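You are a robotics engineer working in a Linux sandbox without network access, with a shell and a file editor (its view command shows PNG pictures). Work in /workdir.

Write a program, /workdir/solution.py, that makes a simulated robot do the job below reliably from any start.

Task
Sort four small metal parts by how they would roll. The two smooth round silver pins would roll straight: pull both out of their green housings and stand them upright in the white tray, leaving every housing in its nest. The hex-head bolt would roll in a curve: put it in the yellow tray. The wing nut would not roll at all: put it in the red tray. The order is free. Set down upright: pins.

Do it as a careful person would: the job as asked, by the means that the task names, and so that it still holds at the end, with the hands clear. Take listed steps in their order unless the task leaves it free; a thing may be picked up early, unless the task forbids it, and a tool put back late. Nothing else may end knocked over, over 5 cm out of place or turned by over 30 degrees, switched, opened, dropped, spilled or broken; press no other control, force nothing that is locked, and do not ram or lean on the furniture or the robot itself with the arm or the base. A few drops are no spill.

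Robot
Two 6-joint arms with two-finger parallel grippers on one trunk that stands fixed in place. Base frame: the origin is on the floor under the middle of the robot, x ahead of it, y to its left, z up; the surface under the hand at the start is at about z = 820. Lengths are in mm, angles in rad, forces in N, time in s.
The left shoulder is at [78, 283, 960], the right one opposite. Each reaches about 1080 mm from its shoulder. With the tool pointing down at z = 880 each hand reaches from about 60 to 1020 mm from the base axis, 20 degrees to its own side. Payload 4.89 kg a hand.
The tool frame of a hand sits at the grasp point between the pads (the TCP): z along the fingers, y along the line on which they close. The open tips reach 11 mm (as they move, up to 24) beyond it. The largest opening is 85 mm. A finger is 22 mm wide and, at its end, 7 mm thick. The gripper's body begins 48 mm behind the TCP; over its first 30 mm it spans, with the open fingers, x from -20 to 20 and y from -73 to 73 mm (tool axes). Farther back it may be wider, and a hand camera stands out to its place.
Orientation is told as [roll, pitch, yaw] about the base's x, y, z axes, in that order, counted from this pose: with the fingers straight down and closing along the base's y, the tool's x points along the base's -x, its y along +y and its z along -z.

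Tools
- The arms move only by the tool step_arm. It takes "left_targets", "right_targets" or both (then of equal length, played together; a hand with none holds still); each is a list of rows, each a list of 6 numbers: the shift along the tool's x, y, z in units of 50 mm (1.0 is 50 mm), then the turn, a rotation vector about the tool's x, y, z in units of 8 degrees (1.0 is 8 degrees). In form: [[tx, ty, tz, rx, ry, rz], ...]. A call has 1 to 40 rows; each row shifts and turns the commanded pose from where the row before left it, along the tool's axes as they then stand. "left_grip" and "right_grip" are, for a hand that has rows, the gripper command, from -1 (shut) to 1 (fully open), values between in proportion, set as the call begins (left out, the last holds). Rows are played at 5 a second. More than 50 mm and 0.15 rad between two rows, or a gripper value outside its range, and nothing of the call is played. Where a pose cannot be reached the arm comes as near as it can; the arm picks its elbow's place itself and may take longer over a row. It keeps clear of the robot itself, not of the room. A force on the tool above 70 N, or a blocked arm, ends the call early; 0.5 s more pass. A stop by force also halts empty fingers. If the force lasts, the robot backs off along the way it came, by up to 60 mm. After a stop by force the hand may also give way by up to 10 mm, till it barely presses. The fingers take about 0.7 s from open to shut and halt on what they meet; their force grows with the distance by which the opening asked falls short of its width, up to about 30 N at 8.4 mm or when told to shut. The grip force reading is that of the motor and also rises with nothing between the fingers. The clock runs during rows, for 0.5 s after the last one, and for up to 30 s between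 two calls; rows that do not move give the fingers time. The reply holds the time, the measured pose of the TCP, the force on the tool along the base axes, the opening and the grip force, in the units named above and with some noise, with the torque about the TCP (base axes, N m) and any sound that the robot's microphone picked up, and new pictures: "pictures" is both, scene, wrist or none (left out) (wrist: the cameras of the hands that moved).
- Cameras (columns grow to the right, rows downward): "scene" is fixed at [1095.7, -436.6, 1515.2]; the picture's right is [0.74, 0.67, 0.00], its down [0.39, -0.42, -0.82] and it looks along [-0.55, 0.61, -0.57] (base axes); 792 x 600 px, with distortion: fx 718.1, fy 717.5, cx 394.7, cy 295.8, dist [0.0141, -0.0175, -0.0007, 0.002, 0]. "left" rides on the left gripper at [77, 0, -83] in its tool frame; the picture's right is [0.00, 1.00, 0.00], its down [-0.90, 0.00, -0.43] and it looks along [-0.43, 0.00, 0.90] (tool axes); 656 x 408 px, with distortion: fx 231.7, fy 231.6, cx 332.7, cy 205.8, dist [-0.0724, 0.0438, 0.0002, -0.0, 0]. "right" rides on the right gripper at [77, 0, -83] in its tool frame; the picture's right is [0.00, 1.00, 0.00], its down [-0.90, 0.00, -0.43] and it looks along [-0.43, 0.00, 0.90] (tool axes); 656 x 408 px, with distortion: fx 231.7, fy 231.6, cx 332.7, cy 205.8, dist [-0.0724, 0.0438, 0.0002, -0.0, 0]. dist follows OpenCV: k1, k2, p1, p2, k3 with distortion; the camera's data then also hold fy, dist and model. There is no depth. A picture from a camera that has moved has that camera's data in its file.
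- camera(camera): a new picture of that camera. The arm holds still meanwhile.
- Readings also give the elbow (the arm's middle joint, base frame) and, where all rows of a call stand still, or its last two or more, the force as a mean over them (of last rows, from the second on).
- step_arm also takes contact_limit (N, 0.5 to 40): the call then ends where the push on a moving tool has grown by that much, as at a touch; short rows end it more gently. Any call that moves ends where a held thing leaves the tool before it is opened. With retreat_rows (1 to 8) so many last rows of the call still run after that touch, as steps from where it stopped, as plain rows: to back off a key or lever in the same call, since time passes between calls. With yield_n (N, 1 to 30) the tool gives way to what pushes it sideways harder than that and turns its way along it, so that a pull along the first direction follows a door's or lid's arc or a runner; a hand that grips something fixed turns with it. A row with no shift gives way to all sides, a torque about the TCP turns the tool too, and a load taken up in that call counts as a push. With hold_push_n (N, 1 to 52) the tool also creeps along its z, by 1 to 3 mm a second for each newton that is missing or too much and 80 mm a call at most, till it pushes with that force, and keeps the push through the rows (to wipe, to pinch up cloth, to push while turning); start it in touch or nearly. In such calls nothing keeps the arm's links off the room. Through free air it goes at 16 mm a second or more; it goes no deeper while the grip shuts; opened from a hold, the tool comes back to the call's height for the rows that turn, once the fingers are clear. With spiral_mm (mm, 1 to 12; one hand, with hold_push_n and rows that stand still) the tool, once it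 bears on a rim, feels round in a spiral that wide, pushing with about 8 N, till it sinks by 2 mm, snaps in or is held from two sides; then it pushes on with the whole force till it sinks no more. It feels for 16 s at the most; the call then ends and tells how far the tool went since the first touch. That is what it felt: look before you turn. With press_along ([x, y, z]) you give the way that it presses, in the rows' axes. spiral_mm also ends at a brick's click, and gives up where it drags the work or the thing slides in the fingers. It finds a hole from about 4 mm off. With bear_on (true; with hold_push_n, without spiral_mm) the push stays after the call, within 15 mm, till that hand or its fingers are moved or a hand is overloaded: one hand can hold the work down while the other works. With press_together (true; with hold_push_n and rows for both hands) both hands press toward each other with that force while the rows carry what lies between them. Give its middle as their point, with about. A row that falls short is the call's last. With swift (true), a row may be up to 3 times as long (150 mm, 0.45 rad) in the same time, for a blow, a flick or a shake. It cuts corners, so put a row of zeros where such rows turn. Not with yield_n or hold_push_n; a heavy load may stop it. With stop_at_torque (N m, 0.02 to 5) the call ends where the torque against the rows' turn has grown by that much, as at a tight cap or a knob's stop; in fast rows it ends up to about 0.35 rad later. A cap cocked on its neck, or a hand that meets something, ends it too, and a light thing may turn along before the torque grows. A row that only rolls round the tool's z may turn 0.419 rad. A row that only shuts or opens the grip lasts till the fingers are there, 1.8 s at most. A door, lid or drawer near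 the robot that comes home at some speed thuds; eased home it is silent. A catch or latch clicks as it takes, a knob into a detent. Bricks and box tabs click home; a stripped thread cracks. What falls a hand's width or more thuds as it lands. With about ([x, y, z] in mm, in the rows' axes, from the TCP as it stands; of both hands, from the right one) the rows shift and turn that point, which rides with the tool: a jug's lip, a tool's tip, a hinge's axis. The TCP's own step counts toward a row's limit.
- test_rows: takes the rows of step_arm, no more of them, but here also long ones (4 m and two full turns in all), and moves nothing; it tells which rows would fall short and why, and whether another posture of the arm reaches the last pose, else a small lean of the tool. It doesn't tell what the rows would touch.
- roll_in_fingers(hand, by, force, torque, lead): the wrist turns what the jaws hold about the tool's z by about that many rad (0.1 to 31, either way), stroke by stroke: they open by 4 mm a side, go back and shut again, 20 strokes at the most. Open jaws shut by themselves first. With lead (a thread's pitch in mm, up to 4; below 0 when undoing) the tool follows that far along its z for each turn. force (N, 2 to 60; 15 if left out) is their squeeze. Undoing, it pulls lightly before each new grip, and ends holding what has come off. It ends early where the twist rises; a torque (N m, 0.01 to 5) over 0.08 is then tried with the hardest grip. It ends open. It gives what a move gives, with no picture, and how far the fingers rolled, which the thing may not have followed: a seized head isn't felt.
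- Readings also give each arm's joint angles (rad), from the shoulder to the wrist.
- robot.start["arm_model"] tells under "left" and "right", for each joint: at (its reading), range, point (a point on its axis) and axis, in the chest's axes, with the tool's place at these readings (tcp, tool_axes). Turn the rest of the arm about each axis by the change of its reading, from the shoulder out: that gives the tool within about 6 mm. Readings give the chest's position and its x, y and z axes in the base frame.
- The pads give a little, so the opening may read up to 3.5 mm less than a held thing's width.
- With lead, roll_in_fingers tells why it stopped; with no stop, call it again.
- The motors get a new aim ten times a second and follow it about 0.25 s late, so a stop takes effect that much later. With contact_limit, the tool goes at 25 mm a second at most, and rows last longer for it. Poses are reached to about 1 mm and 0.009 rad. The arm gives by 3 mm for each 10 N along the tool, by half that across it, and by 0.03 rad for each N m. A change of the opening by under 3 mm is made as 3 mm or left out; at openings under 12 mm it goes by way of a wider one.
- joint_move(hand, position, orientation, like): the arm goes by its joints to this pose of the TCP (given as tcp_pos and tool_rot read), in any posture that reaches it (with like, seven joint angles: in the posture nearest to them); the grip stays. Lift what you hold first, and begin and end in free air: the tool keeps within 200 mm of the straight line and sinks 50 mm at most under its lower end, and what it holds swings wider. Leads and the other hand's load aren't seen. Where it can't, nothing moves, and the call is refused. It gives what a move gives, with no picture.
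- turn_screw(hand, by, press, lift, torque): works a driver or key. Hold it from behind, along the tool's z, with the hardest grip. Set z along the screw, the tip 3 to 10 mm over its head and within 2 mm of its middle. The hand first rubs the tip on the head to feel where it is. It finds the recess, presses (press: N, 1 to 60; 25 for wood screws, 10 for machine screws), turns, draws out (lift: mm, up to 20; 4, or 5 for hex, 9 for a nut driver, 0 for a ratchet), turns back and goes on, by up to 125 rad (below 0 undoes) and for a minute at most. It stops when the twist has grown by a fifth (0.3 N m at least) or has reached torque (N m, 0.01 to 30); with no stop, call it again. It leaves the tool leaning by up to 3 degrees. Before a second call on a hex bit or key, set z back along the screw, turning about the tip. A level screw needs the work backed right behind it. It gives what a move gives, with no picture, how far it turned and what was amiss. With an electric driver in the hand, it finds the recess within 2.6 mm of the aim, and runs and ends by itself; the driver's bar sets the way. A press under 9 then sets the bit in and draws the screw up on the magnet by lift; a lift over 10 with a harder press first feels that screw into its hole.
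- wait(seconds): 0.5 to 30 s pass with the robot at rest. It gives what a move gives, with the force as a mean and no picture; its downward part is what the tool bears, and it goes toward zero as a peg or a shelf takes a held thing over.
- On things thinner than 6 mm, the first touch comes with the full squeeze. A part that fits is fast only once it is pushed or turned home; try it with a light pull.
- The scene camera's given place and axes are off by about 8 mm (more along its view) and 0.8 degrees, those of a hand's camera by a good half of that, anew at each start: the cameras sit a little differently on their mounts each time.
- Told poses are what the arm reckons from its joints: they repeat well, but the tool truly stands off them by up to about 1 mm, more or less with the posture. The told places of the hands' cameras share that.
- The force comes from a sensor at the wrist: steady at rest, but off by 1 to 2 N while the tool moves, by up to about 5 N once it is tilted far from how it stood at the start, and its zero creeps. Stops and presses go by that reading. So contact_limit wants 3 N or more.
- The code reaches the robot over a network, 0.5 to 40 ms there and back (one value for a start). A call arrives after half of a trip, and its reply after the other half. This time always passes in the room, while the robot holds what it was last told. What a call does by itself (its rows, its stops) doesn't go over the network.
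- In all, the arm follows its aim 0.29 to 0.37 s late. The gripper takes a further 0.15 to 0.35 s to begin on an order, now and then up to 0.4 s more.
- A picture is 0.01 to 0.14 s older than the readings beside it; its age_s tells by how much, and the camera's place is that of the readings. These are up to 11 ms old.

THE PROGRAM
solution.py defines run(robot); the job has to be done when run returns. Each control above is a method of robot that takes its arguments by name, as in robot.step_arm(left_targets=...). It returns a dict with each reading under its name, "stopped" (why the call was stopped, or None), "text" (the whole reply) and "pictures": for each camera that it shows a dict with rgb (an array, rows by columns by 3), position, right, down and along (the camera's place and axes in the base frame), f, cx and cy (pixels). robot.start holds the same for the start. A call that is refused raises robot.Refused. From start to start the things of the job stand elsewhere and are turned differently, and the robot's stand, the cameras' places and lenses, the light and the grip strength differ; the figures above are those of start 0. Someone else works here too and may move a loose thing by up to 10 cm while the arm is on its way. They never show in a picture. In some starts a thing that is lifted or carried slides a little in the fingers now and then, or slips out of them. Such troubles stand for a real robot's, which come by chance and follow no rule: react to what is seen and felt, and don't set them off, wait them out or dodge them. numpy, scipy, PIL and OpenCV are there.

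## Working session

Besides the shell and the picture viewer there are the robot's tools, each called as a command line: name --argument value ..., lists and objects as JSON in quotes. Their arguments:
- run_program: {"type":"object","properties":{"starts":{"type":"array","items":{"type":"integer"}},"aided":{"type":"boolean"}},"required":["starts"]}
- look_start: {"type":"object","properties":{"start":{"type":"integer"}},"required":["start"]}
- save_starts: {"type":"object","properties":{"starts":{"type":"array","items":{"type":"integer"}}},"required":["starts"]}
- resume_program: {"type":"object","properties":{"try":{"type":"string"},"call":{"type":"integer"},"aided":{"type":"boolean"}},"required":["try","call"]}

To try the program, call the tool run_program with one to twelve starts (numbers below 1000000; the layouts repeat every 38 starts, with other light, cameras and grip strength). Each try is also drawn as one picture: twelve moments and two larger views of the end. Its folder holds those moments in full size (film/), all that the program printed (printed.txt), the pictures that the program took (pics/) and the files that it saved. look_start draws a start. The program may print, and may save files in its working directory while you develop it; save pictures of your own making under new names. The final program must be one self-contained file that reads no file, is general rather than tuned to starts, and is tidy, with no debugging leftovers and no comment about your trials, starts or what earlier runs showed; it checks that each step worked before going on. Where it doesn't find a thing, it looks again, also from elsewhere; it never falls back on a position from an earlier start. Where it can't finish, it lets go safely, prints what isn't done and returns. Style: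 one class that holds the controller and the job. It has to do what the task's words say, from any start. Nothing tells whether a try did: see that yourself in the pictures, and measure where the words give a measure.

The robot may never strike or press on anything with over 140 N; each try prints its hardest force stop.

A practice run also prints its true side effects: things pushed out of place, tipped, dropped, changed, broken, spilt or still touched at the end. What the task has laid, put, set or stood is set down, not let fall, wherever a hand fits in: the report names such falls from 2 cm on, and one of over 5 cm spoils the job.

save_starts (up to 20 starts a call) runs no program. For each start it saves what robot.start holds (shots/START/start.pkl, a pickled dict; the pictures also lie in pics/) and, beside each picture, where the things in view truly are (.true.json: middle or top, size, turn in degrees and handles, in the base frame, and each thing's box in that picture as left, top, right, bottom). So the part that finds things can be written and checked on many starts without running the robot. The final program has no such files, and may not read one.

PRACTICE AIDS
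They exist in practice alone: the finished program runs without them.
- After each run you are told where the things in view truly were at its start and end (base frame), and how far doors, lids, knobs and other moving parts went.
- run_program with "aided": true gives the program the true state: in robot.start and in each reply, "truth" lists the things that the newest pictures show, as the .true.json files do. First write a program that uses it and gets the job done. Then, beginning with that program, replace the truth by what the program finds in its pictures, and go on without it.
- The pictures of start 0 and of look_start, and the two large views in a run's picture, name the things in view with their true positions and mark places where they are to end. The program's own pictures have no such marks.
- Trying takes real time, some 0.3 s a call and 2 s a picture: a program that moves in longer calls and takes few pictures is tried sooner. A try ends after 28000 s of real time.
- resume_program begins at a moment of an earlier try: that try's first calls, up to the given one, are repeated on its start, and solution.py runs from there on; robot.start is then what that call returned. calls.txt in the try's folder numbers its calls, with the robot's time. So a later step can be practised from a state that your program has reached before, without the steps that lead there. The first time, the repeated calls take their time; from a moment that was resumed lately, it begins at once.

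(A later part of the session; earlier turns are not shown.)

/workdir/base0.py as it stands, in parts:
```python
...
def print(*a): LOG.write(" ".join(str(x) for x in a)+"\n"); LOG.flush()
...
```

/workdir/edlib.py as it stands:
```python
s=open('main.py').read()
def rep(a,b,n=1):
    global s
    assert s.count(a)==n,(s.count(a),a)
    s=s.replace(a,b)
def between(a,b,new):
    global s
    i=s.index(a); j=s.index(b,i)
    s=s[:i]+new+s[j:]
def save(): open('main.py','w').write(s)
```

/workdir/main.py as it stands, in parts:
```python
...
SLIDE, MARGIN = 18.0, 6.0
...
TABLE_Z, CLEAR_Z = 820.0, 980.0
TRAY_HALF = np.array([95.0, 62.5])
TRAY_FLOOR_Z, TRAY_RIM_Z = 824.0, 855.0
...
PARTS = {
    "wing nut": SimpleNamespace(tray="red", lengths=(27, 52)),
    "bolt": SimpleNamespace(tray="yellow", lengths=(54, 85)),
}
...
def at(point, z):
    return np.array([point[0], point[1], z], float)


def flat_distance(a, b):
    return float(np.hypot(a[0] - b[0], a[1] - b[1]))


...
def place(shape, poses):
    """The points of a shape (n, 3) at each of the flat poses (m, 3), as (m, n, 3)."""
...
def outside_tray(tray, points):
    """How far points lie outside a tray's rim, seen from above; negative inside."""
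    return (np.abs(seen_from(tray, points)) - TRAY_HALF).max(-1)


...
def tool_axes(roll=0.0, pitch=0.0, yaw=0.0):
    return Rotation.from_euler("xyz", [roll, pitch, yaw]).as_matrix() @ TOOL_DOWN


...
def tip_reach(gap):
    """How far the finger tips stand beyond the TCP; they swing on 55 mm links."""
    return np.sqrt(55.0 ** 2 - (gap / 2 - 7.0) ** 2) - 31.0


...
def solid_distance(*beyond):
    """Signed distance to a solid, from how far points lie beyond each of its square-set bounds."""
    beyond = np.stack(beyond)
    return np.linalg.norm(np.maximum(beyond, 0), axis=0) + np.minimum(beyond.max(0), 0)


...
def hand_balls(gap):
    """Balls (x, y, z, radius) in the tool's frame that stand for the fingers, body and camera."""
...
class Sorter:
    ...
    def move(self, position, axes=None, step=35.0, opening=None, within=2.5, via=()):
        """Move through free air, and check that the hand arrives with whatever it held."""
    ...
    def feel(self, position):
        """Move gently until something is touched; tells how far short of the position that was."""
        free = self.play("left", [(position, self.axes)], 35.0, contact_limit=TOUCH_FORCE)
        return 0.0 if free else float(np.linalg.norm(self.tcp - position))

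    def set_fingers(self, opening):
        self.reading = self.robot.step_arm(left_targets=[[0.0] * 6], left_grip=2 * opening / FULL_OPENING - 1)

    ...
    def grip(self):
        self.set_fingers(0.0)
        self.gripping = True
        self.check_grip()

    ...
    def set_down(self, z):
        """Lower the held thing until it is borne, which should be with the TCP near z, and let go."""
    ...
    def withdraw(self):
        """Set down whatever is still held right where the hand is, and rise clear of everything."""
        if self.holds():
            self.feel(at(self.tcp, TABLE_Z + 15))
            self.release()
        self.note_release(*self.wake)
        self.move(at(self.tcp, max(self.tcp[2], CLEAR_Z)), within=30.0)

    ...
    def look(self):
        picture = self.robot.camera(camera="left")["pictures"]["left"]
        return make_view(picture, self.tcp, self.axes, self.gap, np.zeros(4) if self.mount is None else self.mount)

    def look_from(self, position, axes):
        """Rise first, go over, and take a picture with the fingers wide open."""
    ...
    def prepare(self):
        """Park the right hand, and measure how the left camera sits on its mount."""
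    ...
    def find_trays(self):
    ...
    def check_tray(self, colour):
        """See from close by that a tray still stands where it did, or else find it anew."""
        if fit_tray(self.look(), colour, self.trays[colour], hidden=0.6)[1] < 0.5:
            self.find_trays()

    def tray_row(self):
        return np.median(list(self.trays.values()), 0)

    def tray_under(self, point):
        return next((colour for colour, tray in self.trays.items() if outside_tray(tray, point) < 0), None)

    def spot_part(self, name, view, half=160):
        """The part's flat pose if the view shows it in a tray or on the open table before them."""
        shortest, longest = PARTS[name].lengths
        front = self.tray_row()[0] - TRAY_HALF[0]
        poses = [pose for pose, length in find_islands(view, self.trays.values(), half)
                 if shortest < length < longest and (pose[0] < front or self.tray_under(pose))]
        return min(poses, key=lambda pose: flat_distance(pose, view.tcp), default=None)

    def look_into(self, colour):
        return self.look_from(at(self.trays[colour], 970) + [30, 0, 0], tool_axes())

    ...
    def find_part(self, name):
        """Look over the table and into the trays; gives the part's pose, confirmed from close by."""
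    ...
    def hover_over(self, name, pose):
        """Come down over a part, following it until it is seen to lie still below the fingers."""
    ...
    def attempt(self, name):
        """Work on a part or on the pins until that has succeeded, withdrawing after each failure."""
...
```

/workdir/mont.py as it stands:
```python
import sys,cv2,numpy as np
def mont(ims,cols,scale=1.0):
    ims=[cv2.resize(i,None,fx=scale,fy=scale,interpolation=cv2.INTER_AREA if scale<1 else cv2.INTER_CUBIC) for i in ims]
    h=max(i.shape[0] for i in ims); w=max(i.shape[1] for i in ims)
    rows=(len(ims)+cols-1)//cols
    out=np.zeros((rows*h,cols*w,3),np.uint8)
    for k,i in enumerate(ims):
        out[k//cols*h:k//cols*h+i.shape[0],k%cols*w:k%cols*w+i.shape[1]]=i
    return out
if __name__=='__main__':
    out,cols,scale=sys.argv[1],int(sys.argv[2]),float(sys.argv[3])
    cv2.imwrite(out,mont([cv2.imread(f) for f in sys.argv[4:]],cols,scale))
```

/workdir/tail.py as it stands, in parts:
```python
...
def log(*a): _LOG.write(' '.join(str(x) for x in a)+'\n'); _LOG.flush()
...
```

run_program --starts '[3003,3020,3022,3028,3031,3032,3039,3040,3043,3044]'

```text
start 3003: the program ran to its end; ended at 178 s after 132 calls; force stops 0; side effects: none; picture: runs/026_start3003/film.png
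truly, at the start (base frame, mm): short aluminium pin middle [871.0, 29.0, 911.0], turned -90.0 degrees; pass tray top [590.0, -95.0, 822.0], turned -90.0 degrees; short aluminium pin middle [972.0, 29.0, 911.0], turned -90.0 degrees; bolt middle [314.0, 159.0, 829.0], turned -103.0 degrees; hold tray middle [590.0, 45.0, 837.0], turned -90.0 degrees; wing nut middle [338.0, -193.0, 830.0], turned -11.0 degrees; reject tray middle [590.0, -235.0, 837.0], turned -90.0 degrees; recipe dial middle [555.0, 217.0, 880.0], turned to -45.0 degrees (shut -45.0, open 45.0); inspect button middle [555.0, 162.0, 880.0], slid to -0.0 (shut 0.0, open 4.0); beacon switch middle [555.0, 272.0, 880.0], turned to 90.0 degrees (shut 0.0, open 90.0); camera switch middle [555.0, 325.0, 880.0], turned to 90.0 degrees (shut 0.0, open 90.0); bearing housing middle [772.0, -318.0, 898.0], turned -90.0 degrees; pin block middle [585.0, -375.0, 832.0], turned 0.0 degrees; bearing housing middle [772.0, -236.0, 898.0], turned -91.0 degrees; laptop power plug middle [540.0, -497.0, 865.0], turned 90.0 degrees; bearing housing middle [772.0, -398.0, 898.0], turned -90.0 degrees
truly, at the end (base frame, mm): short aluminium pin middle [547.0, -95.0, 848.0], turned -90.0 degrees; pass tray top [590.0, -95.0, 822.0], turned -90.0 degrees; short aluminium pin middle [626.0, -96.0, 848.0], turned -90.0 degrees; bolt middle [583.0, 46.0, 833.0], turned 179.0 degrees; hold tray middle [590.0, 45.0, 837.0], turned -90.0 degrees; wing nut middle [588.0, -234.0, 834.0], turned -1.0 degrees; reject tray middle [590.0, -235.0, 837.0], turned -90.0 degrees; bearing housing middle [772.0, -131.0, 897.0], turned -90.0 degrees; bearing housing middle [871.0, -132.0, 897.0], turned -90.0 degrees; bearing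 housing middle [772.0, -236.0, 898.0], turned -91.0 degrees; bearing housing middle [871.0, -236.0, 898.0], turned -90.0 degrees; bearing housing middle [772.0, -52.0, 897.0], turned -90.0 degrees; bearing housing middle [871.0, -51.0, 897.0], turned -90.0 degrees; bearing housing middle [772.0, -318.0, 898.0], turned -90.0 degrees; bearing housing middle [972.0, -131.0, 897.0], turned -90.0 degrees; bearing housing middle [871.0, -318.0, 898.0], turned -90.0 degrees
truly, parts that move: recipe dial turns from -45 (shut) to 45 (open) degrees: -45 at the start, -45 to -45 on the way, -45 at the end; inspect button slides from 0 (shut) to 4 (open) mm: -0 at the start, -0 to -0 on the way, -0 at the end; beacon switch turns from 0 (shut) to 90 (open) degrees: 90 at the start, 90 to 90 on the way, 90 at the end; camera switch turns from 0 (shut) to 90 (open) degrees: 90 at the start, 90 to 90 on the way, 90 at the end
done

start 3020: the program ran to its end; ended at 216 s after 155 calls; force stops 0; side effects: none; picture: runs/026_start3020/film.png
truly, at the start (base frame, mm): short aluminium pin middle [921.0, 179.0, 911.0], turned -90.0 degrees; pass tray top [640.0, 55.0, 822.0], turned -90.0 degrees; short aluminium pin middle [1022.0, 179.0, 911.0], turned -90.0 degrees; bolt middle [495.0, 174.0, 829.0], turned 110.0 degrees; hold tray middle [640.0, 195.0, 837.0], turned -90.0 degrees; wing nut middle [444.0, -69.0, 830.0], turned 4.0 degrees; reject tray middle [640.0, -85.0, 837.0], turned -90.0 degrees; inspect button middle [605.0, 312.0, 880.0], slid to -0.0 (shut 0.0, open 4.0); recipe dial middle [605.0, 367.0, 880.0], turned to -45.0 degrees (shut -45.0, open 45.0); laptop power plug middle [590.0, -347.0, 865.0], turned 90.0 degrees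; beacon switch middle [605.0, 422.0, 880.0], turned to 90.0 degrees (shut 0.0, open 90.0); pin block middle [635.0, -225.0, 832.0], turned 0.0 degrees; camera switch middle [605.0, 475.0, 880.0], turned to 90.0 degrees (shut 0.0, open 90.0); camera data plug middle [590.0, -433.0, 877.0], turned 90.0 degrees; pass tray middle [640.0, 55.0, 837.0], turned -90.0 degrees; bearing housing middle [822.0, 179.0, 897.0], turned -91.0 degrees
truly, at the end (base frame, mm): short aluminium pin middle [595.0, 56.0, 848.0], turned -92.0 degrees; pass tray top [640.0, 55.0, 822.0], turned -90.0 degrees; short aluminium pin middle [675.0, 54.0, 848.0], turned -91.0 degrees; bolt middle [575.0, 206.0, 830.0], turned -123.0 degrees; hold tray middle [640.0, 195.0, 837.0], turned -90.0 degrees; wing nut middle [635.0, -85.0, 834.0], turned 1.0 degrees; reject tray middle [640.0, -85.0, 837.0], turned -90.0 degrees; bearing housing middle [822.0, 19.0, 897.0], turned -90.0 degrees; bearing housing middle [921.0, 18.0, 897.0], turned -90.0 degrees; bearing housing middle [822.0, -86.0, 898.0], turned -91.0 degrees; bearing housing middle [921.0, -86.0, 898.0], turned -90.0 degrees; bearing housing middle [822.0, 98.0, 897.0], turned -90.0 degrees; bearing housing middle [921.0, 99.0, 897.0], turned -90.0 degrees; bearing housing middle [822.0, -168.0, 898.0], turned -90.0 degrees; bearing housing middle [1022.0, 19.0, 897.0], turned -90.0 degrees; bearing housing middle [921.0, -168.0, 898.0], turned -90.0 degrees
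truly, parts that move: inspect button slides from 0 (shut) to 4 (open) mm: -0 at the start, -0 to -0 on the way, -0 at the end; recipe dial turns from -45 (shut) to 45 (open) degrees: -45 at the start, -45 to -45 on the way, -45 at the end; beacon switch turns from 0 (shut) to 90 (open) degrees: 90 at the start, 90 to 90 on the way, 90 at the end; camera switch turns from 0 (shut) to 90 (open) degrees: 90 at the start, 90 to 90 on the way, 90 at the end
bolt: the fingers are empty
the bolt was not found
done

start 3022: the program ran to its end; ended at 180 s after 134 calls; force stops 0; side effects: none; picture: runs/026_start3022/film.png
truly, at the start (base frame, mm): short aluminium pin middle [871.0, 79.0, 911.0], turned -90.0 degrees; pass tray top [590.0, -45.0, 822.0], turned -90.0 degrees; short aluminium pin middle [972.0, 79.0, 911.0], turned -90.0 degrees; bolt middle [308.0, 65.0, 829.0], turned -28.0 degrees; hold tray middle [590.0, 95.0, 837.0], turned -90.0 degrees; wing nut middle [391.0, -112.0, 830.0], turned -38.0 degrees; reject tray middle [590.0, -185.0, 837.0], turned -90.0 degrees; recipe dial middle [555.0, 267.0, 880.0], turned to -45.0 degrees (shut -45.0, open 45.0); inspect button middle [555.0, 212.0, 880.0], slid to -0.0 (shut 0.0, open 4.0); beacon switch middle [555.0, 322.0, 880.0], turned to 90.0 degrees (shut 0.0, open 90.0); camera switch middle [555.0, 375.0, 880.0], turned to 90.0 degrees (shut 0.0, open 90.0); pass tray middle [590.0, -45.0, 837.0], turned -90.0 degrees; pin block middle [585.0, -325.0, 832.0], turned 0.0 degrees; bearing housing middle [772.0, 79.0, 897.0], turned -91.0 degrees; laptop power plug middle [540.0, -447.0, 865.0], turned 90.0 degrees
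truly, at the end (base frame, mm): short aluminium pin middle [549.0, -44.0, 848.0], turned -90.0 degrees; pass tray top [590.0, -45.0, 822.0], turned -90.0 degrees; short aluminium pin middle [628.0, -45.0, 848.0], turned -90.0 degrees; bolt middle [589.0, 94.0, 833.0], turned -1.0 degrees; hold tray middle [590.0, 95.0, 837.0], turned -90.0 degrees; wing nut middle [588.0, -184.0, 834.0], turned 0.0 degrees; reject tray middle [590.0, -185.0, 837.0], turned -90.0 degrees; bearing housing middle [772.0, -81.0, 897.0], turned -90.0 degrees; bearing housing middle [871.0, -81.0, 897.0], turned -90.0 degrees; bearing housing middle [772.0, -186.0, 898.0], turned -91.0 degrees; bearing housing middle [871.0, -186.0, 898.0], turned -90.0 degrees; bearing housing middle [772.0, -1.0, 897.0], turned -90.0 degrees; bearing housing middle [871.0, -1.0, 897.0], turned -90.0 degrees; bearing housing middle [772.0, -268.0, 898.0], turned -90.0 degrees; bearing housing middle [871.0, -268.0, 898.0], turned -90.0 degrees; bearing housing middle [972.0, -81.0, 897.0], turned -90.0 degrees
truly, parts that move: recipe dial turns from -45 (shut) to 45 (open) degrees: -45 at the start, -45 to -45 on the way, -45 at the end; inspect button slides from 0 (shut) to 4 (open) mm: -0 at the start, -0 to -0 on the way, -0 at the end; beacon switch turns from 0 (shut) to 90 (open) degrees: 90 at the start, 90 to 90 on the way, 90 at the end; camera switch turns from 0 (shut) to 90 (open) degrees: 90 at the start, 90 to 90 on the way, 90 at the end
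done

start 3028: the program ran to its end; ended at 189 s after 139 calls; force stops 0; side effects: none; picture: runs/026_start3028/film.png
truly, at the start (base frame, mm): short aluminium pin middle [871.0, 79.0, 911.0], turned -90.0 degrees; pass tray top [590.0, -45.0, 822.0], turned -90.0 degrees; short aluminium pin middle [972.0, 79.0, 911.0], turned -90.0 degrees; bolt middle [343.0, -115.0, 829.0], turned -87.0 degrees; hold tray middle [590.0, 95.0, 837.0], turned -90.0 degrees; wing nut middle [414.0, -83.0, 830.0], turned -31.0 degrees; reject tray middle [590.0, -185.0, 837.0], turned -90.0 degrees; inspect button middle [555.0, 212.0, 880.0], slid to -0.0 (shut 0.0, open 4.0); recipe dial middle [555.0, 267.0, 880.0], turned to -45.0 degrees (shut -45.0, open 45.0); pin block middle [585.0, -325.0, 832.0], turned 0.0 degrees; beacon switch middle [555.0, 322.0, 880.0], turned to 90.0 degrees (shut 0.0, open 90.0); pass tray middle [590.0, -45.0, 837.0], turned -90.0 degrees; bearing housing middle [772.0, -186.0, 898.0], turned -91.0 degrees; bearing housing middle [772.0, -268.0, 898.0], turned -90.0 degrees; camera switch middle [555.0, 375.0, 880.0], turned to 90.0 degrees (shut 0.0, open 90.0); bearing housing middle [772.0, -81.0, 897.0], turned -90.0 degrees
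truly, at the end (base frame, mm): short aluminium pin middle [547.0, -44.0, 848.0], turned -90.0 degrees; pass tray top [590.0, -45.0, 822.0], turned -90.0 degrees; short aluminium pin middle [626.0, -44.0, 848.0], turned -90.0 degrees; bolt middle [588.0, 95.0, 833.0], turned -1.0 degrees; hold tray middle [590.0, 95.0, 837.0], turned -90.0 degrees; wing nut middle [586.0, -183.0, 834.0], turned 2.0 degrees; reject tray middle [590.0, -185.0, 837.0], turned -90.0 degrees; bearing housing middle [772.0, -81.0, 897.0], turned -90.0 degrees; bearing housing middle [871.0, -82.0, 897.0], turned -90.0 degrees; bearing housing middle [772.0, -186.0, 898.0], turned -91.0 degrees; bearing housing middle [871.0, -186.0, 898.0], turned -90.0 degrees; bearing housing middle [772.0, -2.0, 897.0], turned -90.0 degrees; bearing housing middle [871.0, -1.0, 897.0], turned -90.0 degrees; bearing housing middle [772.0, -268.0, 898.0], turned -90.0 degrees; bearing housing middle [871.0, -268.0, 898.0], turned -90.0 degrees; bearing housing middle [972.0, -81.0, 897.0], turned -90.0 degrees
truly, parts that move: inspect button slides from 0 (shut) to 4 (open) mm: -0 at the start, -0 to -0 on the way, -0 at the end; recipe dial turns from -45 (shut) to 45 (open) degrees: -45 at the start, -45 to -45 on the way, -45 at the end; beacon switch turns from 0 (shut) to 90 (open) degrees: 90 at the start, 90 to 90 on the way, 90 at the end; camera switch turns from 0 (shut) to 90 (open) degrees: 90 at the start, 90 to 90 on the way, 90 at the end
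done

start 3031: the program ran to its end; ended at 259 s after 175 calls; force stops 0; side effects: none; picture: runs/026_start3031/film.png
truly, at the start (base frame, mm): short aluminium pin middle [871.0, 79.0, 911.0], turned -90.0 degrees; pass tray top [590.0, -45.0, 822.0], turned -90.0 degrees; short aluminium pin middle [972.0, 79.0, 911.0], turned -90.0 degrees; bolt middle [443.0, 202.0, 829.0], turned -84.0 degrees; hold tray middle [566.0, 120.0, 839.0], turned -90.0 degrees; wing nut middle [413.0, -87.0, 830.0], turned 15.0 degrees; reject tray middle [590.0, -185.0, 837.0], turned -90.0 degrees; inspect button middle [555.0, 212.0, 880.0], slid to -0.0 (shut 0.0, open 4.0); recipe dial middle [555.0, 267.0, 880.0], turned to -45.0 degrees (shut -45.0, open 45.0); beacon switch middle [555.0, 322.0, 880.0], turned to 90.0 degrees (shut 0.0, open 90.0); bearing housing middle [772.0, -268.0, 898.0], turned -90.0 degrees; pin block middle [585.0, -325.0, 832.0], turned 0.0 degrees; bearing housing middle [772.0, -186.0, 898.0], turned -91.0 degrees; laptop power plug middle [540.0, -447.0, 865.0], turned 90.0 degrees; camera switch middle [555.0, 375.0, 880.0], turned to 90.0 degrees (shut 0.0, open 90.0); bearing housing middle [772.0, -348.0, 898.0], turned -90.0 degrees
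truly, at the end (base frame, mm): short aluminium pin middle [547.0, -44.0, 848.0], turned -90.0 degrees; pass tray top [590.0, -45.0, 822.0], turned -90.0 degrees; short aluminium pin middle [628.0, -44.0, 848.0], turned -77.0 degrees; bolt middle [564.0, 118.0, 834.0], turned -1.0 degrees; hold tray middle [566.0, 120.0, 839.0], turned -90.0 degrees; wing nut middle [588.0, -184.0, 834.0], turned -1.0 degrees; reject tray middle [590.0, -185.0, 837.0], turned -90.0 degrees; bearing housing middle [772.0, -81.0, 897.0], turned -90.0 degrees; bearing housing middle [871.0, -82.0, 897.0], turned -90.0 degrees; bearing housing middle [772.0, -186.0, 898.0], turned -91.0 degrees; bearing housing middle [871.0, -186.0, 898.0], turned -90.0 degrees; bearing housing middle [772.0, -2.0, 897.0], turned -90.0 degrees; bearing housing middle [871.0, -1.0, 897.0], turned -90.0 degrees; bearing housing middle [772.0, -268.0, 898.0], turned -90.0 degrees; bearing housing middle [871.0, -268.0, 898.0], turned -90.0 degrees; bearing housing middle [972.0, -81.0, 897.0], turned -90.0 degrees
truly, parts that move: inspect button slides from 0 (shut) to 4 (open) mm: -0 at the start, -0 to -0 on the way, -0 at the end; recipe dial turns from -45 (shut) to 45 (open) degrees: -45 at the start, -45 to -45 on the way, -45 at the end; beacon switch turns from 0 (shut) to 90 (open) degrees: 90 at the start, 90 to 90 on the way, 90 at the end; camera switch turns from 0 (shut) to 90 (open) degrees: 90 at the start, 90 to 90 on the way, 90 at the end
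pins: the fingers are empty
done

start 3032: the program ran to its end; ended at 185 s after 133 calls; force stops 0; side effects: none; picture: runs/026_start3032/film.png
truly, at the start (base frame, mm): short aluminium pin middle [871.0, 129.0, 911.0], turned -90.0 degrees; pass tray top [590.0, 5.0, 822.0], turned -90.0 degrees; short aluminium pin middle [972.0, 129.0, 911.0], turned -90.0 degrees; bolt middle [289.0, -107.0, 829.0], turned -6.0 degrees; hold tray middle [438.0, 210.0, 837.0], turned 13.0 degrees; wing nut middle [381.0, -30.0, 830.0], turned -15.0 degrees; reject tray middle [590.0, -135.0, 837.0], turned -90.0 degrees; inspect button middle [555.0, 262.0, 880.0], slid to -0.0 (shut 0.0, open 4.0); recipe dial middle [555.0, 317.0, 880.0], turned to -45.0 degrees (shut -45.0, open 45.0); beacon switch middle [555.0, 372.0, 880.0], turned to 90.0 degrees (shut 0.0, open 90.0); pin block middle [585.0, -275.0, 832.0], turned 0.0 degrees; laptop power plug middle [540.0, -397.0, 865.0], turned 90.0 degrees; bearing housing middle [772.0, -218.0, 898.0], turned -90.0 degrees; bearing housing middle [772.0, -298.0, 898.0], turned -90.0 degrees; camera switch middle [555.0, 425.0, 880.0], turned to 90.0 degrees (shut 0.0, open 90.0); bearing housing middle [772.0, -136.0, 898.0], turned -91.0 degrees
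truly, at the end (base frame, mm): short aluminium pin middle [545.0, 4.0, 848.0], turned -90.0 degrees; pass tray top [590.0, 5.0, 822.0], turned -90.0 degrees; short aluminium pin middle [625.0, 4.0, 848.0], turned -90.0 degrees; bolt middle [437.0, 209.0, 833.0], turned -77.0 degrees; hold tray middle [438.0, 210.0, 837.0], turned 13.0 degrees; wing nut middle [590.0, -134.0, 834.0], turned 0.0 degrees; reject tray middle [590.0, -135.0, 837.0], turned -90.0 degrees; bearing housing middle [772.0, -31.0, 897.0], turned -90.0 degrees; bearing housing middle [871.0, -32.0, 897.0], turned -90.0 degrees; bearing housing middle [772.0, -136.0, 898.0], turned -91.0 degrees; bearing housing middle [871.0, -136.0, 898.0], turned -90.0 degrees; bearing housing middle [772.0, 48.0, 897.0], turned -90.0 degrees; bearing housing middle [871.0, 49.0, 897.0], turned -90.0 degrees; bearing housing middle [772.0, -218.0, 898.0], turned -90.0 degrees; bearing housing middle [871.0, -218.0, 898.0], turned -90.0 degrees; bearing housing middle [972.0, -31.0, 897.0], turned -90.0 degrees
truly, parts that move: inspect button slides from 0 (shut) to 4 (open) mm: -0 at the start, -0 to -0 on the way, -0 at the end; recipe dial turns from -45 (shut) to 45 (open) degrees: -45 at the start, -45 to -45 on the way, -45 at the end; beacon switch turns from 0 (shut) to 90 (open) degrees: 90 at the start, 90 to 90 on the way, 90 at the end; camera switch turns from 0 (shut) to 90 (open) degrees: 90 at the start, 90 to 90 on the way, 90 at the end
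done

start 3039: the program ran to its end; ended at 180 s after 134 calls; force stops 0; side effects: none; picture: runs/026_start3039/film.png
truly, at the start (base frame, mm): short aluminium pin middle [871.0, 79.0, 911.0], turned -90.0 degrees; pass tray top [590.0, -45.0, 822.0], turned -90.0 degrees; short aluminium pin middle [972.0, 79.0, 911.0], turned -90.0 degrees; bolt middle [438.0, -200.0, 829.0], turned -119.0 degrees; hold tray middle [590.0, 95.0, 837.0], turned -90.0 degrees; wing nut middle [345.0, -118.0, 830.0], turned -39.0 degrees; reject tray middle [590.0, -185.0, 837.0], turned -90.0 degrees; laptop power plug middle [540.0, -447.0, 865.0], turned 90.0 degrees; inspect button middle [555.0, 212.0, 880.0], slid to -0.0 (shut 0.0, open 4.0); pin block middle [585.0, -325.0, 832.0], turned 0.0 degrees; recipe dial middle [555.0, 267.0, 880.0], turned to -45.0 degrees (shut -45.0, open 45.0); camera data plug middle [540.0, -533.0, 877.0], turned 90.0 degrees; bearing housing middle [772.0, -268.0, 898.0], turned -90.0 degrees; beacon switch middle [555.0, 322.0, 880.0], turned to 90.0 degrees (shut 0.0, open 90.0); bearing housing middle [772.0, -348.0, 898.0], turned -90.0 degrees; bearing housing middle [772.0, -186.0, 898.0], turned -91.0 degrees
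truly, at the end (base frame, mm): short aluminium pin middle [545.0, -49.0, 848.0], turned -90.0 degrees; pass tray top [590.0, -45.0, 822.0], turned -90.0 degrees; short aluminium pin middle [625.0, -49.0, 848.0], turned -90.0 degrees; bolt middle [584.0, 91.0, 833.0], turned 178.0 degrees; hold tray middle [590.0, 95.0, 837.0], turned -90.0 degrees; reject tray middle [590.0, -185.0, 837.0], turned -90.0 degrees; bearing housing middle [772.0, -81.0, 897.0], turned -90.0 degrees; bearing housing middle [871.0, -82.0, 897.0], turned -90.0 degrees; bearing housing middle [772.0, -186.0, 898.0], turned -91.0 degrees; bearing housing middle [871.0, -186.0, 898.0], turned -90.0 degrees; bearing housing middle [772.0, -2.0, 897.0], turned -90.0 degrees; bearing housing middle [871.0, -1.0, 897.0], turned -90.0 degrees; bearing housing middle [772.0, -268.0, 898.0], turned -90.0 degrees; bearing housing middle [871.0, -268.0, 898.0], turned -90.0 degrees; bearing housing middle [972.0, -81.0, 897.0], turned -90.0 degrees; bearing housing middle [972.0, -186.0, 898.0], turned -90.0 degrees
truly, parts that move: inspect button slides from 0 (shut) to 4 (open) mm: -0 at the start, -0 to -0 on the way, -0 at the end; recipe dial turns from -45 (shut) to 45 (open) degrees: -45 at the start, -45 to -45 on the way, -45 at the end; beacon switch turns from 0 (shut) to 90 (open) degrees: 90 at the start, 90 to 90 on the way, 90 at the end; camera switch turns from 0 (shut) to 90 (open) degrees: 90 at the start, 90 to 90 on the way, 90 at the end
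done

start 3040: the program ran to its end; ended at 258 s after 175 calls; force stops 0; side effects: none; picture: runs/026_start3040/film.png
truly, at the start (base frame, mm): short aluminium pin middle [871.0, 179.0, 911.0], turned -90.0 degrees; pass tray top [590.0, 55.0, 822.0], turned -90.0 degrees; short aluminium pin middle [972.0, 179.0, 911.0], turned -90.0 degrees; bolt middle [379.0, 357.0, 829.0], turned -175.0 degrees; hold tray middle [531.0, 208.0, 837.0], turned -93.0 degrees; wing nut middle [320.0, 14.0, 830.0], turned 31.0 degrees; reject tray middle [590.0, -85.0, 837.0], turned -90.0 degrees; recipe dial middle [555.0, 367.0, 880.0], turned to -45.0 degrees (shut -45.0, open 45.0); beacon switch middle [555.0, 422.0, 880.0], turned to 90.0 degrees (shut 0.0, open 90.0); inspect button middle [555.0, 312.0, 880.0], slid to -0.0 (shut 0.0, open 4.0); camera switch middle [555.0, 475.0, 880.0], turned to 90.0 degrees (shut 0.0, open 90.0); pin block middle [585.0, -225.0, 832.0], turned 0.0 degrees; bearing housing middle [772.0, -86.0, 898.0], turned -91.0 degrees; bearing housing middle [772.0, -168.0, 898.0], turned -90.0 degrees; pass tray middle [590.0, 55.0, 837.0], turned -90.0 degrees; bearing housing middle [772.0, 19.0, 897.0], turned -90.0 degrees
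truly, at the end (base frame, mm): short aluminium pin middle [548.0, 54.0, 848.0], turned -90.0 degrees; pass tray top [590.0, 55.0, 822.0], turned -90.0 degrees; short aluminium pin middle [628.0, 53.0, 848.0], turned -92.0 degrees; bolt middle [527.0, 206.0, 833.0], turned 176.0 degrees; hold tray middle [531.0, 208.0, 837.0], turned -93.0 degrees; wing nut middle [588.0, -86.0, 834.0], turned -1.0 degrees; reject tray middle [590.0, -85.0, 837.0], turned -90.0 degrees; bearing housing middle [772.0, 19.0, 897.0], turned -90.0 degrees; bearing housing middle [871.0, 19.0, 897.0], turned -90.0 degrees; bearing housing middle [772.0, -86.0, 898.0], turned -91.0 degrees; bearing housing middle [871.0, -86.0, 898.0], turned -90.0 degrees; bearing housing middle [772.0, 99.0, 897.0], turned -90.0 degrees; bearing housing middle [871.0, 99.0, 897.0], turned -90.0 degrees; bearing housing middle [772.0, -168.0, 898.0], turned -90.0 degrees; bearing housing middle [871.0, -168.0, 898.0], turned -90.0 degrees; bearing housing middle [972.0, 19.0, 897.0], turned -90.0 degrees
truly, parts that move: recipe dial turns from -45 (shut) to 45 (open) degrees: -45 at the start, -45 to -45 on the way, -45 at the end; beacon switch turns from 0 (shut) to 90 (open) degrees: 90 at the start, 90 to 90 on the way, 90 at the end; inspect button slides from 0 (shut) to 4 (open) mm: -0 at the start, -0 to -0 on the way, -0 at the end; camera switch turns from 0 (shut) to 90 (open) degrees: 90 at the start, 90 to 90 on the way, 90 at the end
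pins: the fingers are empty
done

start 3043: the program ran to its end; ended at 181 s after 134 calls; force stops 0; side effects: none; picture: runs/026_start3043/film.png
truly, at the start (base frame, mm): short aluminium pin middle [871.0, 179.0, 911.0], turned -90.0 degrees; pass tray top [590.0, 55.0, 822.0], turned -90.0 degrees; short aluminium pin middle [972.0, 179.0, 911.0], turned -90.0 degrees; bolt middle [411.0, 221.0, 829.0], turned 112.0 degrees; hold tray middle [590.0, 195.0, 837.0], turned -90.0 degrees; wing nut middle [348.0, -23.0, 830.0], turned 110.0 degrees; reject tray middle [590.0, -85.0, 837.0], turned -90.0 degrees; inspect button middle [555.0, 312.0, 880.0], slid to -0.0 (shut 0.0, open 4.0); recipe dial middle [555.0, 367.0, 880.0], turned to -45.0 degrees (shut -45.0, open 45.0); beacon switch middle [555.0, 422.0, 880.0], turned to 90.0 degrees (shut 0.0, open 90.0); camera switch middle [555.0, 475.0, 880.0], turned to 90.0 degrees (shut 0.0, open 90.0); laptop power plug middle [540.0, -347.0, 865.0], turned 90.0 degrees; pin block middle [585.0, -225.0, 832.0], turned 0.0 degrees; bearing housing middle [772.0, -168.0, 898.0], turned -90.0 degrees; bearing housing middle [772.0, -86.0, 898.0], turned -91.0 degrees; bearing housing middle [772.0, -248.0, 898.0], turned -90.0 degrees
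truly, at the end (base frame, mm): short aluminium pin middle [548.0, 52.0, 848.0], turned -91.0 degrees; pass tray top [590.0, 55.0, 822.0], turned -90.0 degrees; short aluminium pin middle [628.0, 52.0, 848.0], turned -90.0 degrees; bolt middle [587.0, 191.0, 833.0], turned 179.0 degrees; hold tray middle [590.0, 195.0, 837.0], turned -90.0 degrees; wing nut middle [588.0, -87.0, 834.0], turned 180.0 degrees; reject tray middle [590.0, -85.0, 837.0], turned -90.0 degrees; bearing housing middle [772.0, 19.0, 897.0], turned -90.0 degrees; bearing housing middle [871.0, 19.0, 897.0], turned -90.0 degrees; bearing housing middle [772.0, -86.0, 898.0], turned -91.0 degrees; bearing housing middle [871.0, -86.0, 898.0], turned -90.0 degrees; bearing housing middle [772.0, 99.0, 897.0], turned -90.0 degrees; bearing housing middle [871.0, 99.0, 897.0], turned -90.0 degrees; bearing housing middle [772.0, -168.0, 898.0], turned -90.0 degrees; bearing housing middle [871.0, -168.0, 898.0], turned -90.0 degrees; bearing housing middle [972.0, 19.0, 897.0], turned -90.0 degrees
truly, parts that move: inspect button slides from 0 (shut) to 4 (open) mm: -0 at the start, -0 to -0 on the way, -0 at the end; recipe dial turns from -45 (shut) to 45 (open) degrees: -45 at the start, -45 to -45 on the way, -45 at the end; beacon switch turns from 0 (shut) to 90 (open) degrees: 90 at the start, 90 to 90 on the way, 90 at the end; camera switch turns from 0 (shut) to 90 (open) degrees: 90 at the start, 90 to 90 on the way, 90 at the end
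done

start 3044: the program ran to its end; ended at 203 s after 147 calls; force stops 0; side effects: none; picture: runs/026_start3044/film.png
truly, at the start (base frame, mm): short aluminium pin middle [871.0, 129.0, 911.0], turned -90.0 degrees; pass tray top [590.0, 5.0, 822.0], turned -90.0 degrees; short aluminium pin middle [972.0, 129.0, 911.0], turned -90.0 degrees; bolt middle [422.0, 217.0, 829.0], turned 77.0 degrees; hold tray middle [590.0, 145.0, 837.0], turned -90.0 degrees; wing nut middle [406.0, -18.0, 830.0], turned 120.0 degrees; reject tray middle [590.0, -135.0, 837.0], turned -90.0 degrees; recipe dial middle [555.0, 317.0, 880.0], turned to -45.0 degrees (shut -45.0, open 45.0); inspect button middle [555.0, 262.0, 880.0], slid to -0.0 (shut 0.0, open 4.0); beacon switch middle [555.0, 372.0, 880.0], turned to 90.0 degrees (shut 0.0, open 90.0); camera switch middle [555.0, 425.0, 880.0], turned to 90.0 degrees (shut 0.0, open 90.0); bearing housing middle [772.0, 129.0, 897.0], turned -91.0 degrees; bearing housing middle [906.0, 374.0, 891.0], turned -85.0 degrees; pass tray middle [590.0, 5.0, 837.0], turned -90.0 degrees; bearing housing middle [772.0, 49.0, 897.0], turned -90.0 degrees; bearing housing middle [871.0, 129.0, 897.0], turned -90.0 degrees
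truly, at the end (base frame, mm): short aluminium pin middle [545.0, 2.0, 848.0], turned -91.0 degrees; pass tray top [590.0, 5.0, 822.0], turned -90.0 degrees; short aluminium pin middle [625.0, 2.0, 848.0], turned -89.0 degrees; bolt middle [589.0, 141.0, 833.0], turned -2.0 degrees; hold tray middle [590.0, 145.0, 837.0], turned -90.0 degrees; wing nut middle [585.0, -137.0, 834.0], turned 179.0 degrees; reject tray middle [590.0, -135.0, 837.0], turned -90.0 degrees; bearing housing middle [772.0, -31.0, 897.0], turned -90.0 degrees; bearing housing middle [871.0, -31.0, 897.0], turned -90.0 degrees; bearing housing middle [772.0, -136.0, 898.0], turned -91.0 degrees; bearing housing middle [871.0, -136.0, 898.0], turned -90.0 degrees; bearing housing middle [772.0, 49.0, 897.0], turned -90.0 degrees; bearing housing middle [871.0, 49.0, 897.0], turned -90.0 degrees; bearing housing middle [772.0, -218.0, 898.0], turned -90.0 degrees; bearing housing middle [972.0, -31.0, 897.0], turned -90.0 degrees; bearing housing middle [871.0, -218.0, 898.0], turned -90.0 degrees
truly, parts that move: recipe dial turns from -45 (shut) to 45 (open) degrees: -45 at the start, -45 to -45 on the way, -45 at the end; inspect button slides from 0 (shut) to 4 (open) mm: -0 at the start, -0 to -0 on the way, -0 at the end; beacon switch turns from 0 (shut) to 90 (open) degrees: 90 at the start, 90 to 90 on the way, 90 at the end; camera switch turns from 0 (shut) to 90 (open) degrees: 90 at the start, 90 to 90 on the way, 90 at the end
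wing nut: the fingers are empty
done
```

```bash
cd /workdir && ls runs/026_start3039/pics | grep png | tail -7 | tr '\n' ' '; echo; ls runs/026_start3020/pics | grep png | sed -n 10,30p | tr '\n' ' '; python3 - <<'E'
import cv2,glob
from mont import mont
a=sorted(glob.glob('runs/026_start3039/pics/*_left.png'))[-6:-5]
b=sorted(glob.glob('runs/026_start3020/pics/*_left.png'))
fs=a+b[10:20]+b[-5:-4]
ims=[]
for f in fs:
    im=cv2.imread(f)[20:380,120:540].copy(); cv2.putText(im,f[14:18]+' '+f[-12:-9],(5,20),0,0.6,(0,0,255),2); ims.append(im)
cv2.imwrite('m.png',mont(ims,4,0.8))
E
```

```text
141_left.png 145_left.png 147_left.png 150_left.png 152_left.png 155_left.png 157_left.png 
030_left.png 034_left.png 036_left.png 040_left.png 050_left.png 052_left.png 055_left.png 057_left.png 060_left.png 062_left.png 066_left.png 068_left.png 072_left.png 074_left.png 077_left.png 079_left.png 082_left.png 086_left.png 088_left.png 090_left.png 093_left.png 
```

View /workdir/m.png

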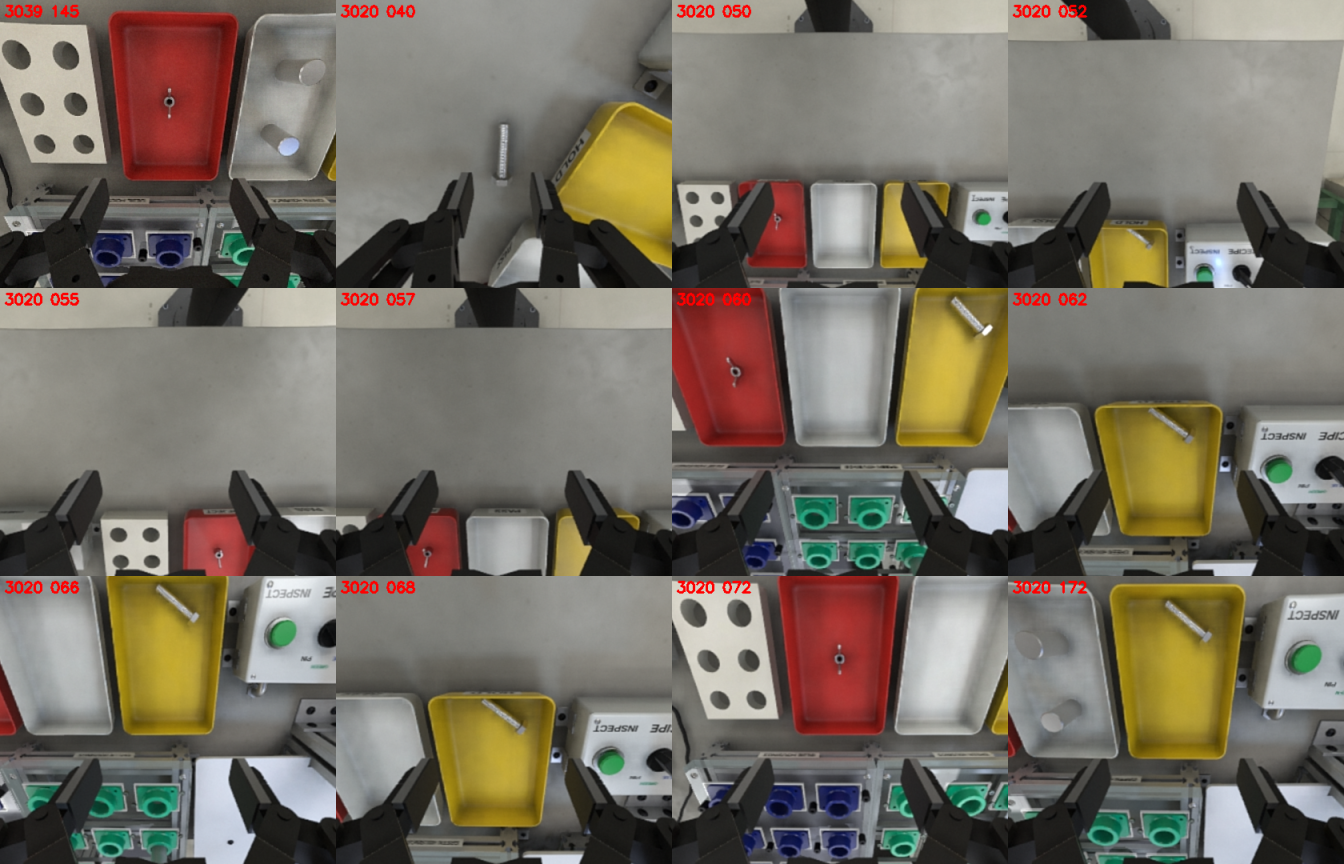

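```bash
cd /workdir && cp main.py main_v4.py && python3 - <<'E'
import edlib as e
e.rep('''def room_distance(points, rack, trays, pins):''','''def wall_distance(points, tray):
    return solid_distance(np.abs(outside_tray(tray, points) + 4) - 3, points[..., 2] - TRAY_RIM_Z)


def room_distance(points, rack, trays, pins):''')
e.rep('''        outside = outside_tray(tray, points)
        distances.append(solid_distance(outside + 7, z - TRAY_FLOOR_Z))
        distances.append(solid_distance(np.abs(outside + 4) - 3, z - TRAY_RIM_Z))
''','''        distances += [solid_distance(outside_tray(tray, points) + 7, z - TRAY_FLOOR_Z), wall_distance(points, tray)]
''')
e.rep('''def pin_grasps(pin):''','''def part_grasps(pose, length, floor, trays):
    """Ways to take a part, across it or end to end, each with the room that the trays' walls leave the fingers."""
    ways = [(*way, 10.0, PART_OPENING) for way in product((0, -8, 8), (0, -7, 7), (0, -0.5, 0.5))]
    ways += [(0, across, -np.copysign(np.pi / 2, pose[2]), length, length + 15) for across in (0, -7, 7)]
    for along, across, turn, width, opening in ways:
        height, axes = tip_reach(width) + 2, tool_axes(yaw=pose[2] + turn)
        tcp = place(np.array([[along, across, floor + height]]), pose)[0, 0]
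        fingers = tcp + np.vstack([hand_balls(gap)[:, :3] for gap in np.linspace(width, opening, 6)]) @ axes.T
        room = min(4.0, *(wall_distance(fingers, tray).min() for tray in trays))
        yield SimpleNamespace(tcp=tcp, axes=axes, height=height, opening=opening, room=room,
                              twist=turn * (width == length), cost=(abs(along) + abs(across)) / 10 + abs(turn))


def pin_grasps(pin):''')
e.rep("FULL_OPENING = 85.0\n","FULL_OPENING, PART_OPENING = 85.0, 40.0\n")
e.between('    def look_into(self, colour):','    # ------------------------------------------------------------ bolt','''    def spot_from_above(self, name, pose):
        """Look for a part with the camera right over a place, so that no tray's wall hides it."""
        return self.spot_part(name, self.look_from(at(pose, 950) + [60, 0, 0], tool_axes()))

''')
e.rep('''                pose = self.spot_part(name, self.look_from(at(pose, 940), tool_axes()))
''','''                pose = self.spot_from_above(name, pose)
''')
e.between('    def hover_over(','    # ------------------------------------------------------------ pins','''    def hover_over(self, name, pose):
        """Come down over a part, following it until it is seen to lie still."""
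        for _ in range(5):
            self.move(at(pose, 930), tool_axes(yaw=pose[2]), opening=PART_OPENING)
            if self.feel(at(pose, 890)):
                raise RuntimeError("something is in the way")
            seen = self.spot_part(name, self.look())
            if seen is None:
                seen = self.spot_from_above(name, pose)
            if seen is None:
                break
            turn = np.arctan(np.tan(seen[2] - pose[2]))
            if flat_distance(seen, pose) < 8 and abs(turn) < 0.2:
                return at(seen, pose[2] + turn)
            pose = seen
        raise RuntimeError("it is no longer where it was")

    def take_part(self, name):
        pose = self.hover_over(name, self.find_part(name))
        floor = TRAY_FLOOR_Z if self.tray_under(pose) else TABLE_Z
        grasps = part_grasps(pose, np.mean(PARTS[name].lengths), floor, self.trays.values())
        grasp = max(grasps, key=lambda grasp: grasp.room - grasp.cost)
        if grasp.room < -1.5:
            raise LookupError(f"the fingers cannot get at the {name}")
        self.move(at(grasp.tcp, 885), grasp.axes, opening=grasp.opening)
        if self.feel(grasp.tcp) > 4:
            raise RuntimeError("a finger landed on something")
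        self.grip()
        return grasp

    def sort_part(self, name):
        """Carry a part low over the table to the front of its tray, never over another, and set it down inside."""
        colour, grasp = PARTS[name].tray, self.take_part(name)
        z = TRAY_RIM_Z + MARGIN + 1 + grasp.height

        def over_tray():
            return at(self.trays[colour], z), tool_axes(yaw=self.trays[colour][2] + grasp.twist)

        self.move(at(self.tcp, z), step=20.0)
        middle, axes = over_tray()
        if self.tray_under(self.tcp) != colour:
            self.move(middle - [TRAY_HALF[0] + 50, 0, 0], axes, 25.0)
        self.move(middle, axes, 25.0)
        self.check_tray(colour)
        self.move(*over_tray(), 25.0)
        self.set_down(TRAY_FLOOR_Z + grasp.height)
        if not self.is_sorted(name):
            raise RuntimeError("it is not in its tray")

    def is_sorted(self, name):
        colour = PARTS[name].tray
        for shift in (-30, -90, 30):
            pose = self.spot_from_above(name, self.trays[colour] + [shift, 0, 0])
            if pose is not None and self.tray_under(pose) == colour:
                return True
        return False

''')
e.save()
E
awk 'length>120' main.py; grep -n "look_into" main.py
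```

```text
(no output)
```

```bash
cd /workdir && python3 - <<'E'
import edlib as e
e.rep('''def heading(angle):''','''def line_angle(angle):
    """The angle of the same line between a quarter turn to either side."""
    return (angle + np.pi / 2) % np.pi - np.pi / 2


def heading(angle):''')
e.rep('''                yaw = (np.arctan2(along[1], along[0]) + np.pi / 2) % np.pi - np.pi / 2
''','''                yaw = line_angle(np.arctan2(along[1], along[0]))
''')
e.rep("turn = np.arctan(np.tan(seen[2] - pose[2]))","turn = line_angle(seen[2] - pose[2])")
e.rep("return at(seen, pose[2] + turn)","return np.array([*seen[:2], pose[2] + turn])")
e.rep("tool_axes(yaw=self.trays[colour][2] + grasp.twist)","tool_axes(yaw=line_angle(self.trays[colour][2] + grasp.twist))")
e.rep('''            self.move(middle - [TRAY_HALF[0] + 50, 0, 0], axes, 25.0)
''','''            self.move(np.minimum(middle, [self.tray_row()[0] - TRAY_HALF[0] - 50, np.inf, np.inf]), axes, 25.0)
''')
e.rep('''"""Carry a part low over the table to the front of its tray, never over another, and set it down inside."""''','''"""Carry a part low over the table to the front of its own tray, and set it down inside."""''')
e.save()
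E
cat > job_wall.py <<'E'
def JOB(d):
    rng=np.random.default_rng(int(d.tcp[0]*10)); d.prepare(); d.find_trays()
    for n in range(10):
        name=['bolt','wing nut'][n%2]; T=d.trays[PARTS[name].tray]
        def show():
            d.look_from(at(T,1000)-[40,0,0],tool_axes()); return [((np.array(t['centre'])-at(T,0)).round(),round(np.degrees(line_angle(np.radians(t['yaw'])))),t['tilt']) for t in d.truth if t['name']==name]
        try:
            g=d.take_part(name); z=862+g.height; d.move(at(d.tcp,z)); yaw=rng.choice([0,rng.uniform(-1.5,1.5)])
            d.move(at(T,z)-[150,0,0],tool_axes(yaw=yaw)); d.move(at(T,z)+[-95+rng.uniform(-30,-3),rng.uniform(-40,40),0]); d.gripping=False; d.set_fingers(60)
        except (RuntimeError,LookupError) as e: log('X trouble',name,e)
        d.withdraw(); log('X DROP',name,show()); t0=d.reading['time_s']; print('#',n)
        d.attempt(name); d.withdraw(); log('X END %.0fs'%(d.reading['time_s']-t0),show())
E
cat main.py tail.py job_wall.py > solution.py; awk 'length>120' main.py
```

```text
(no output)
```

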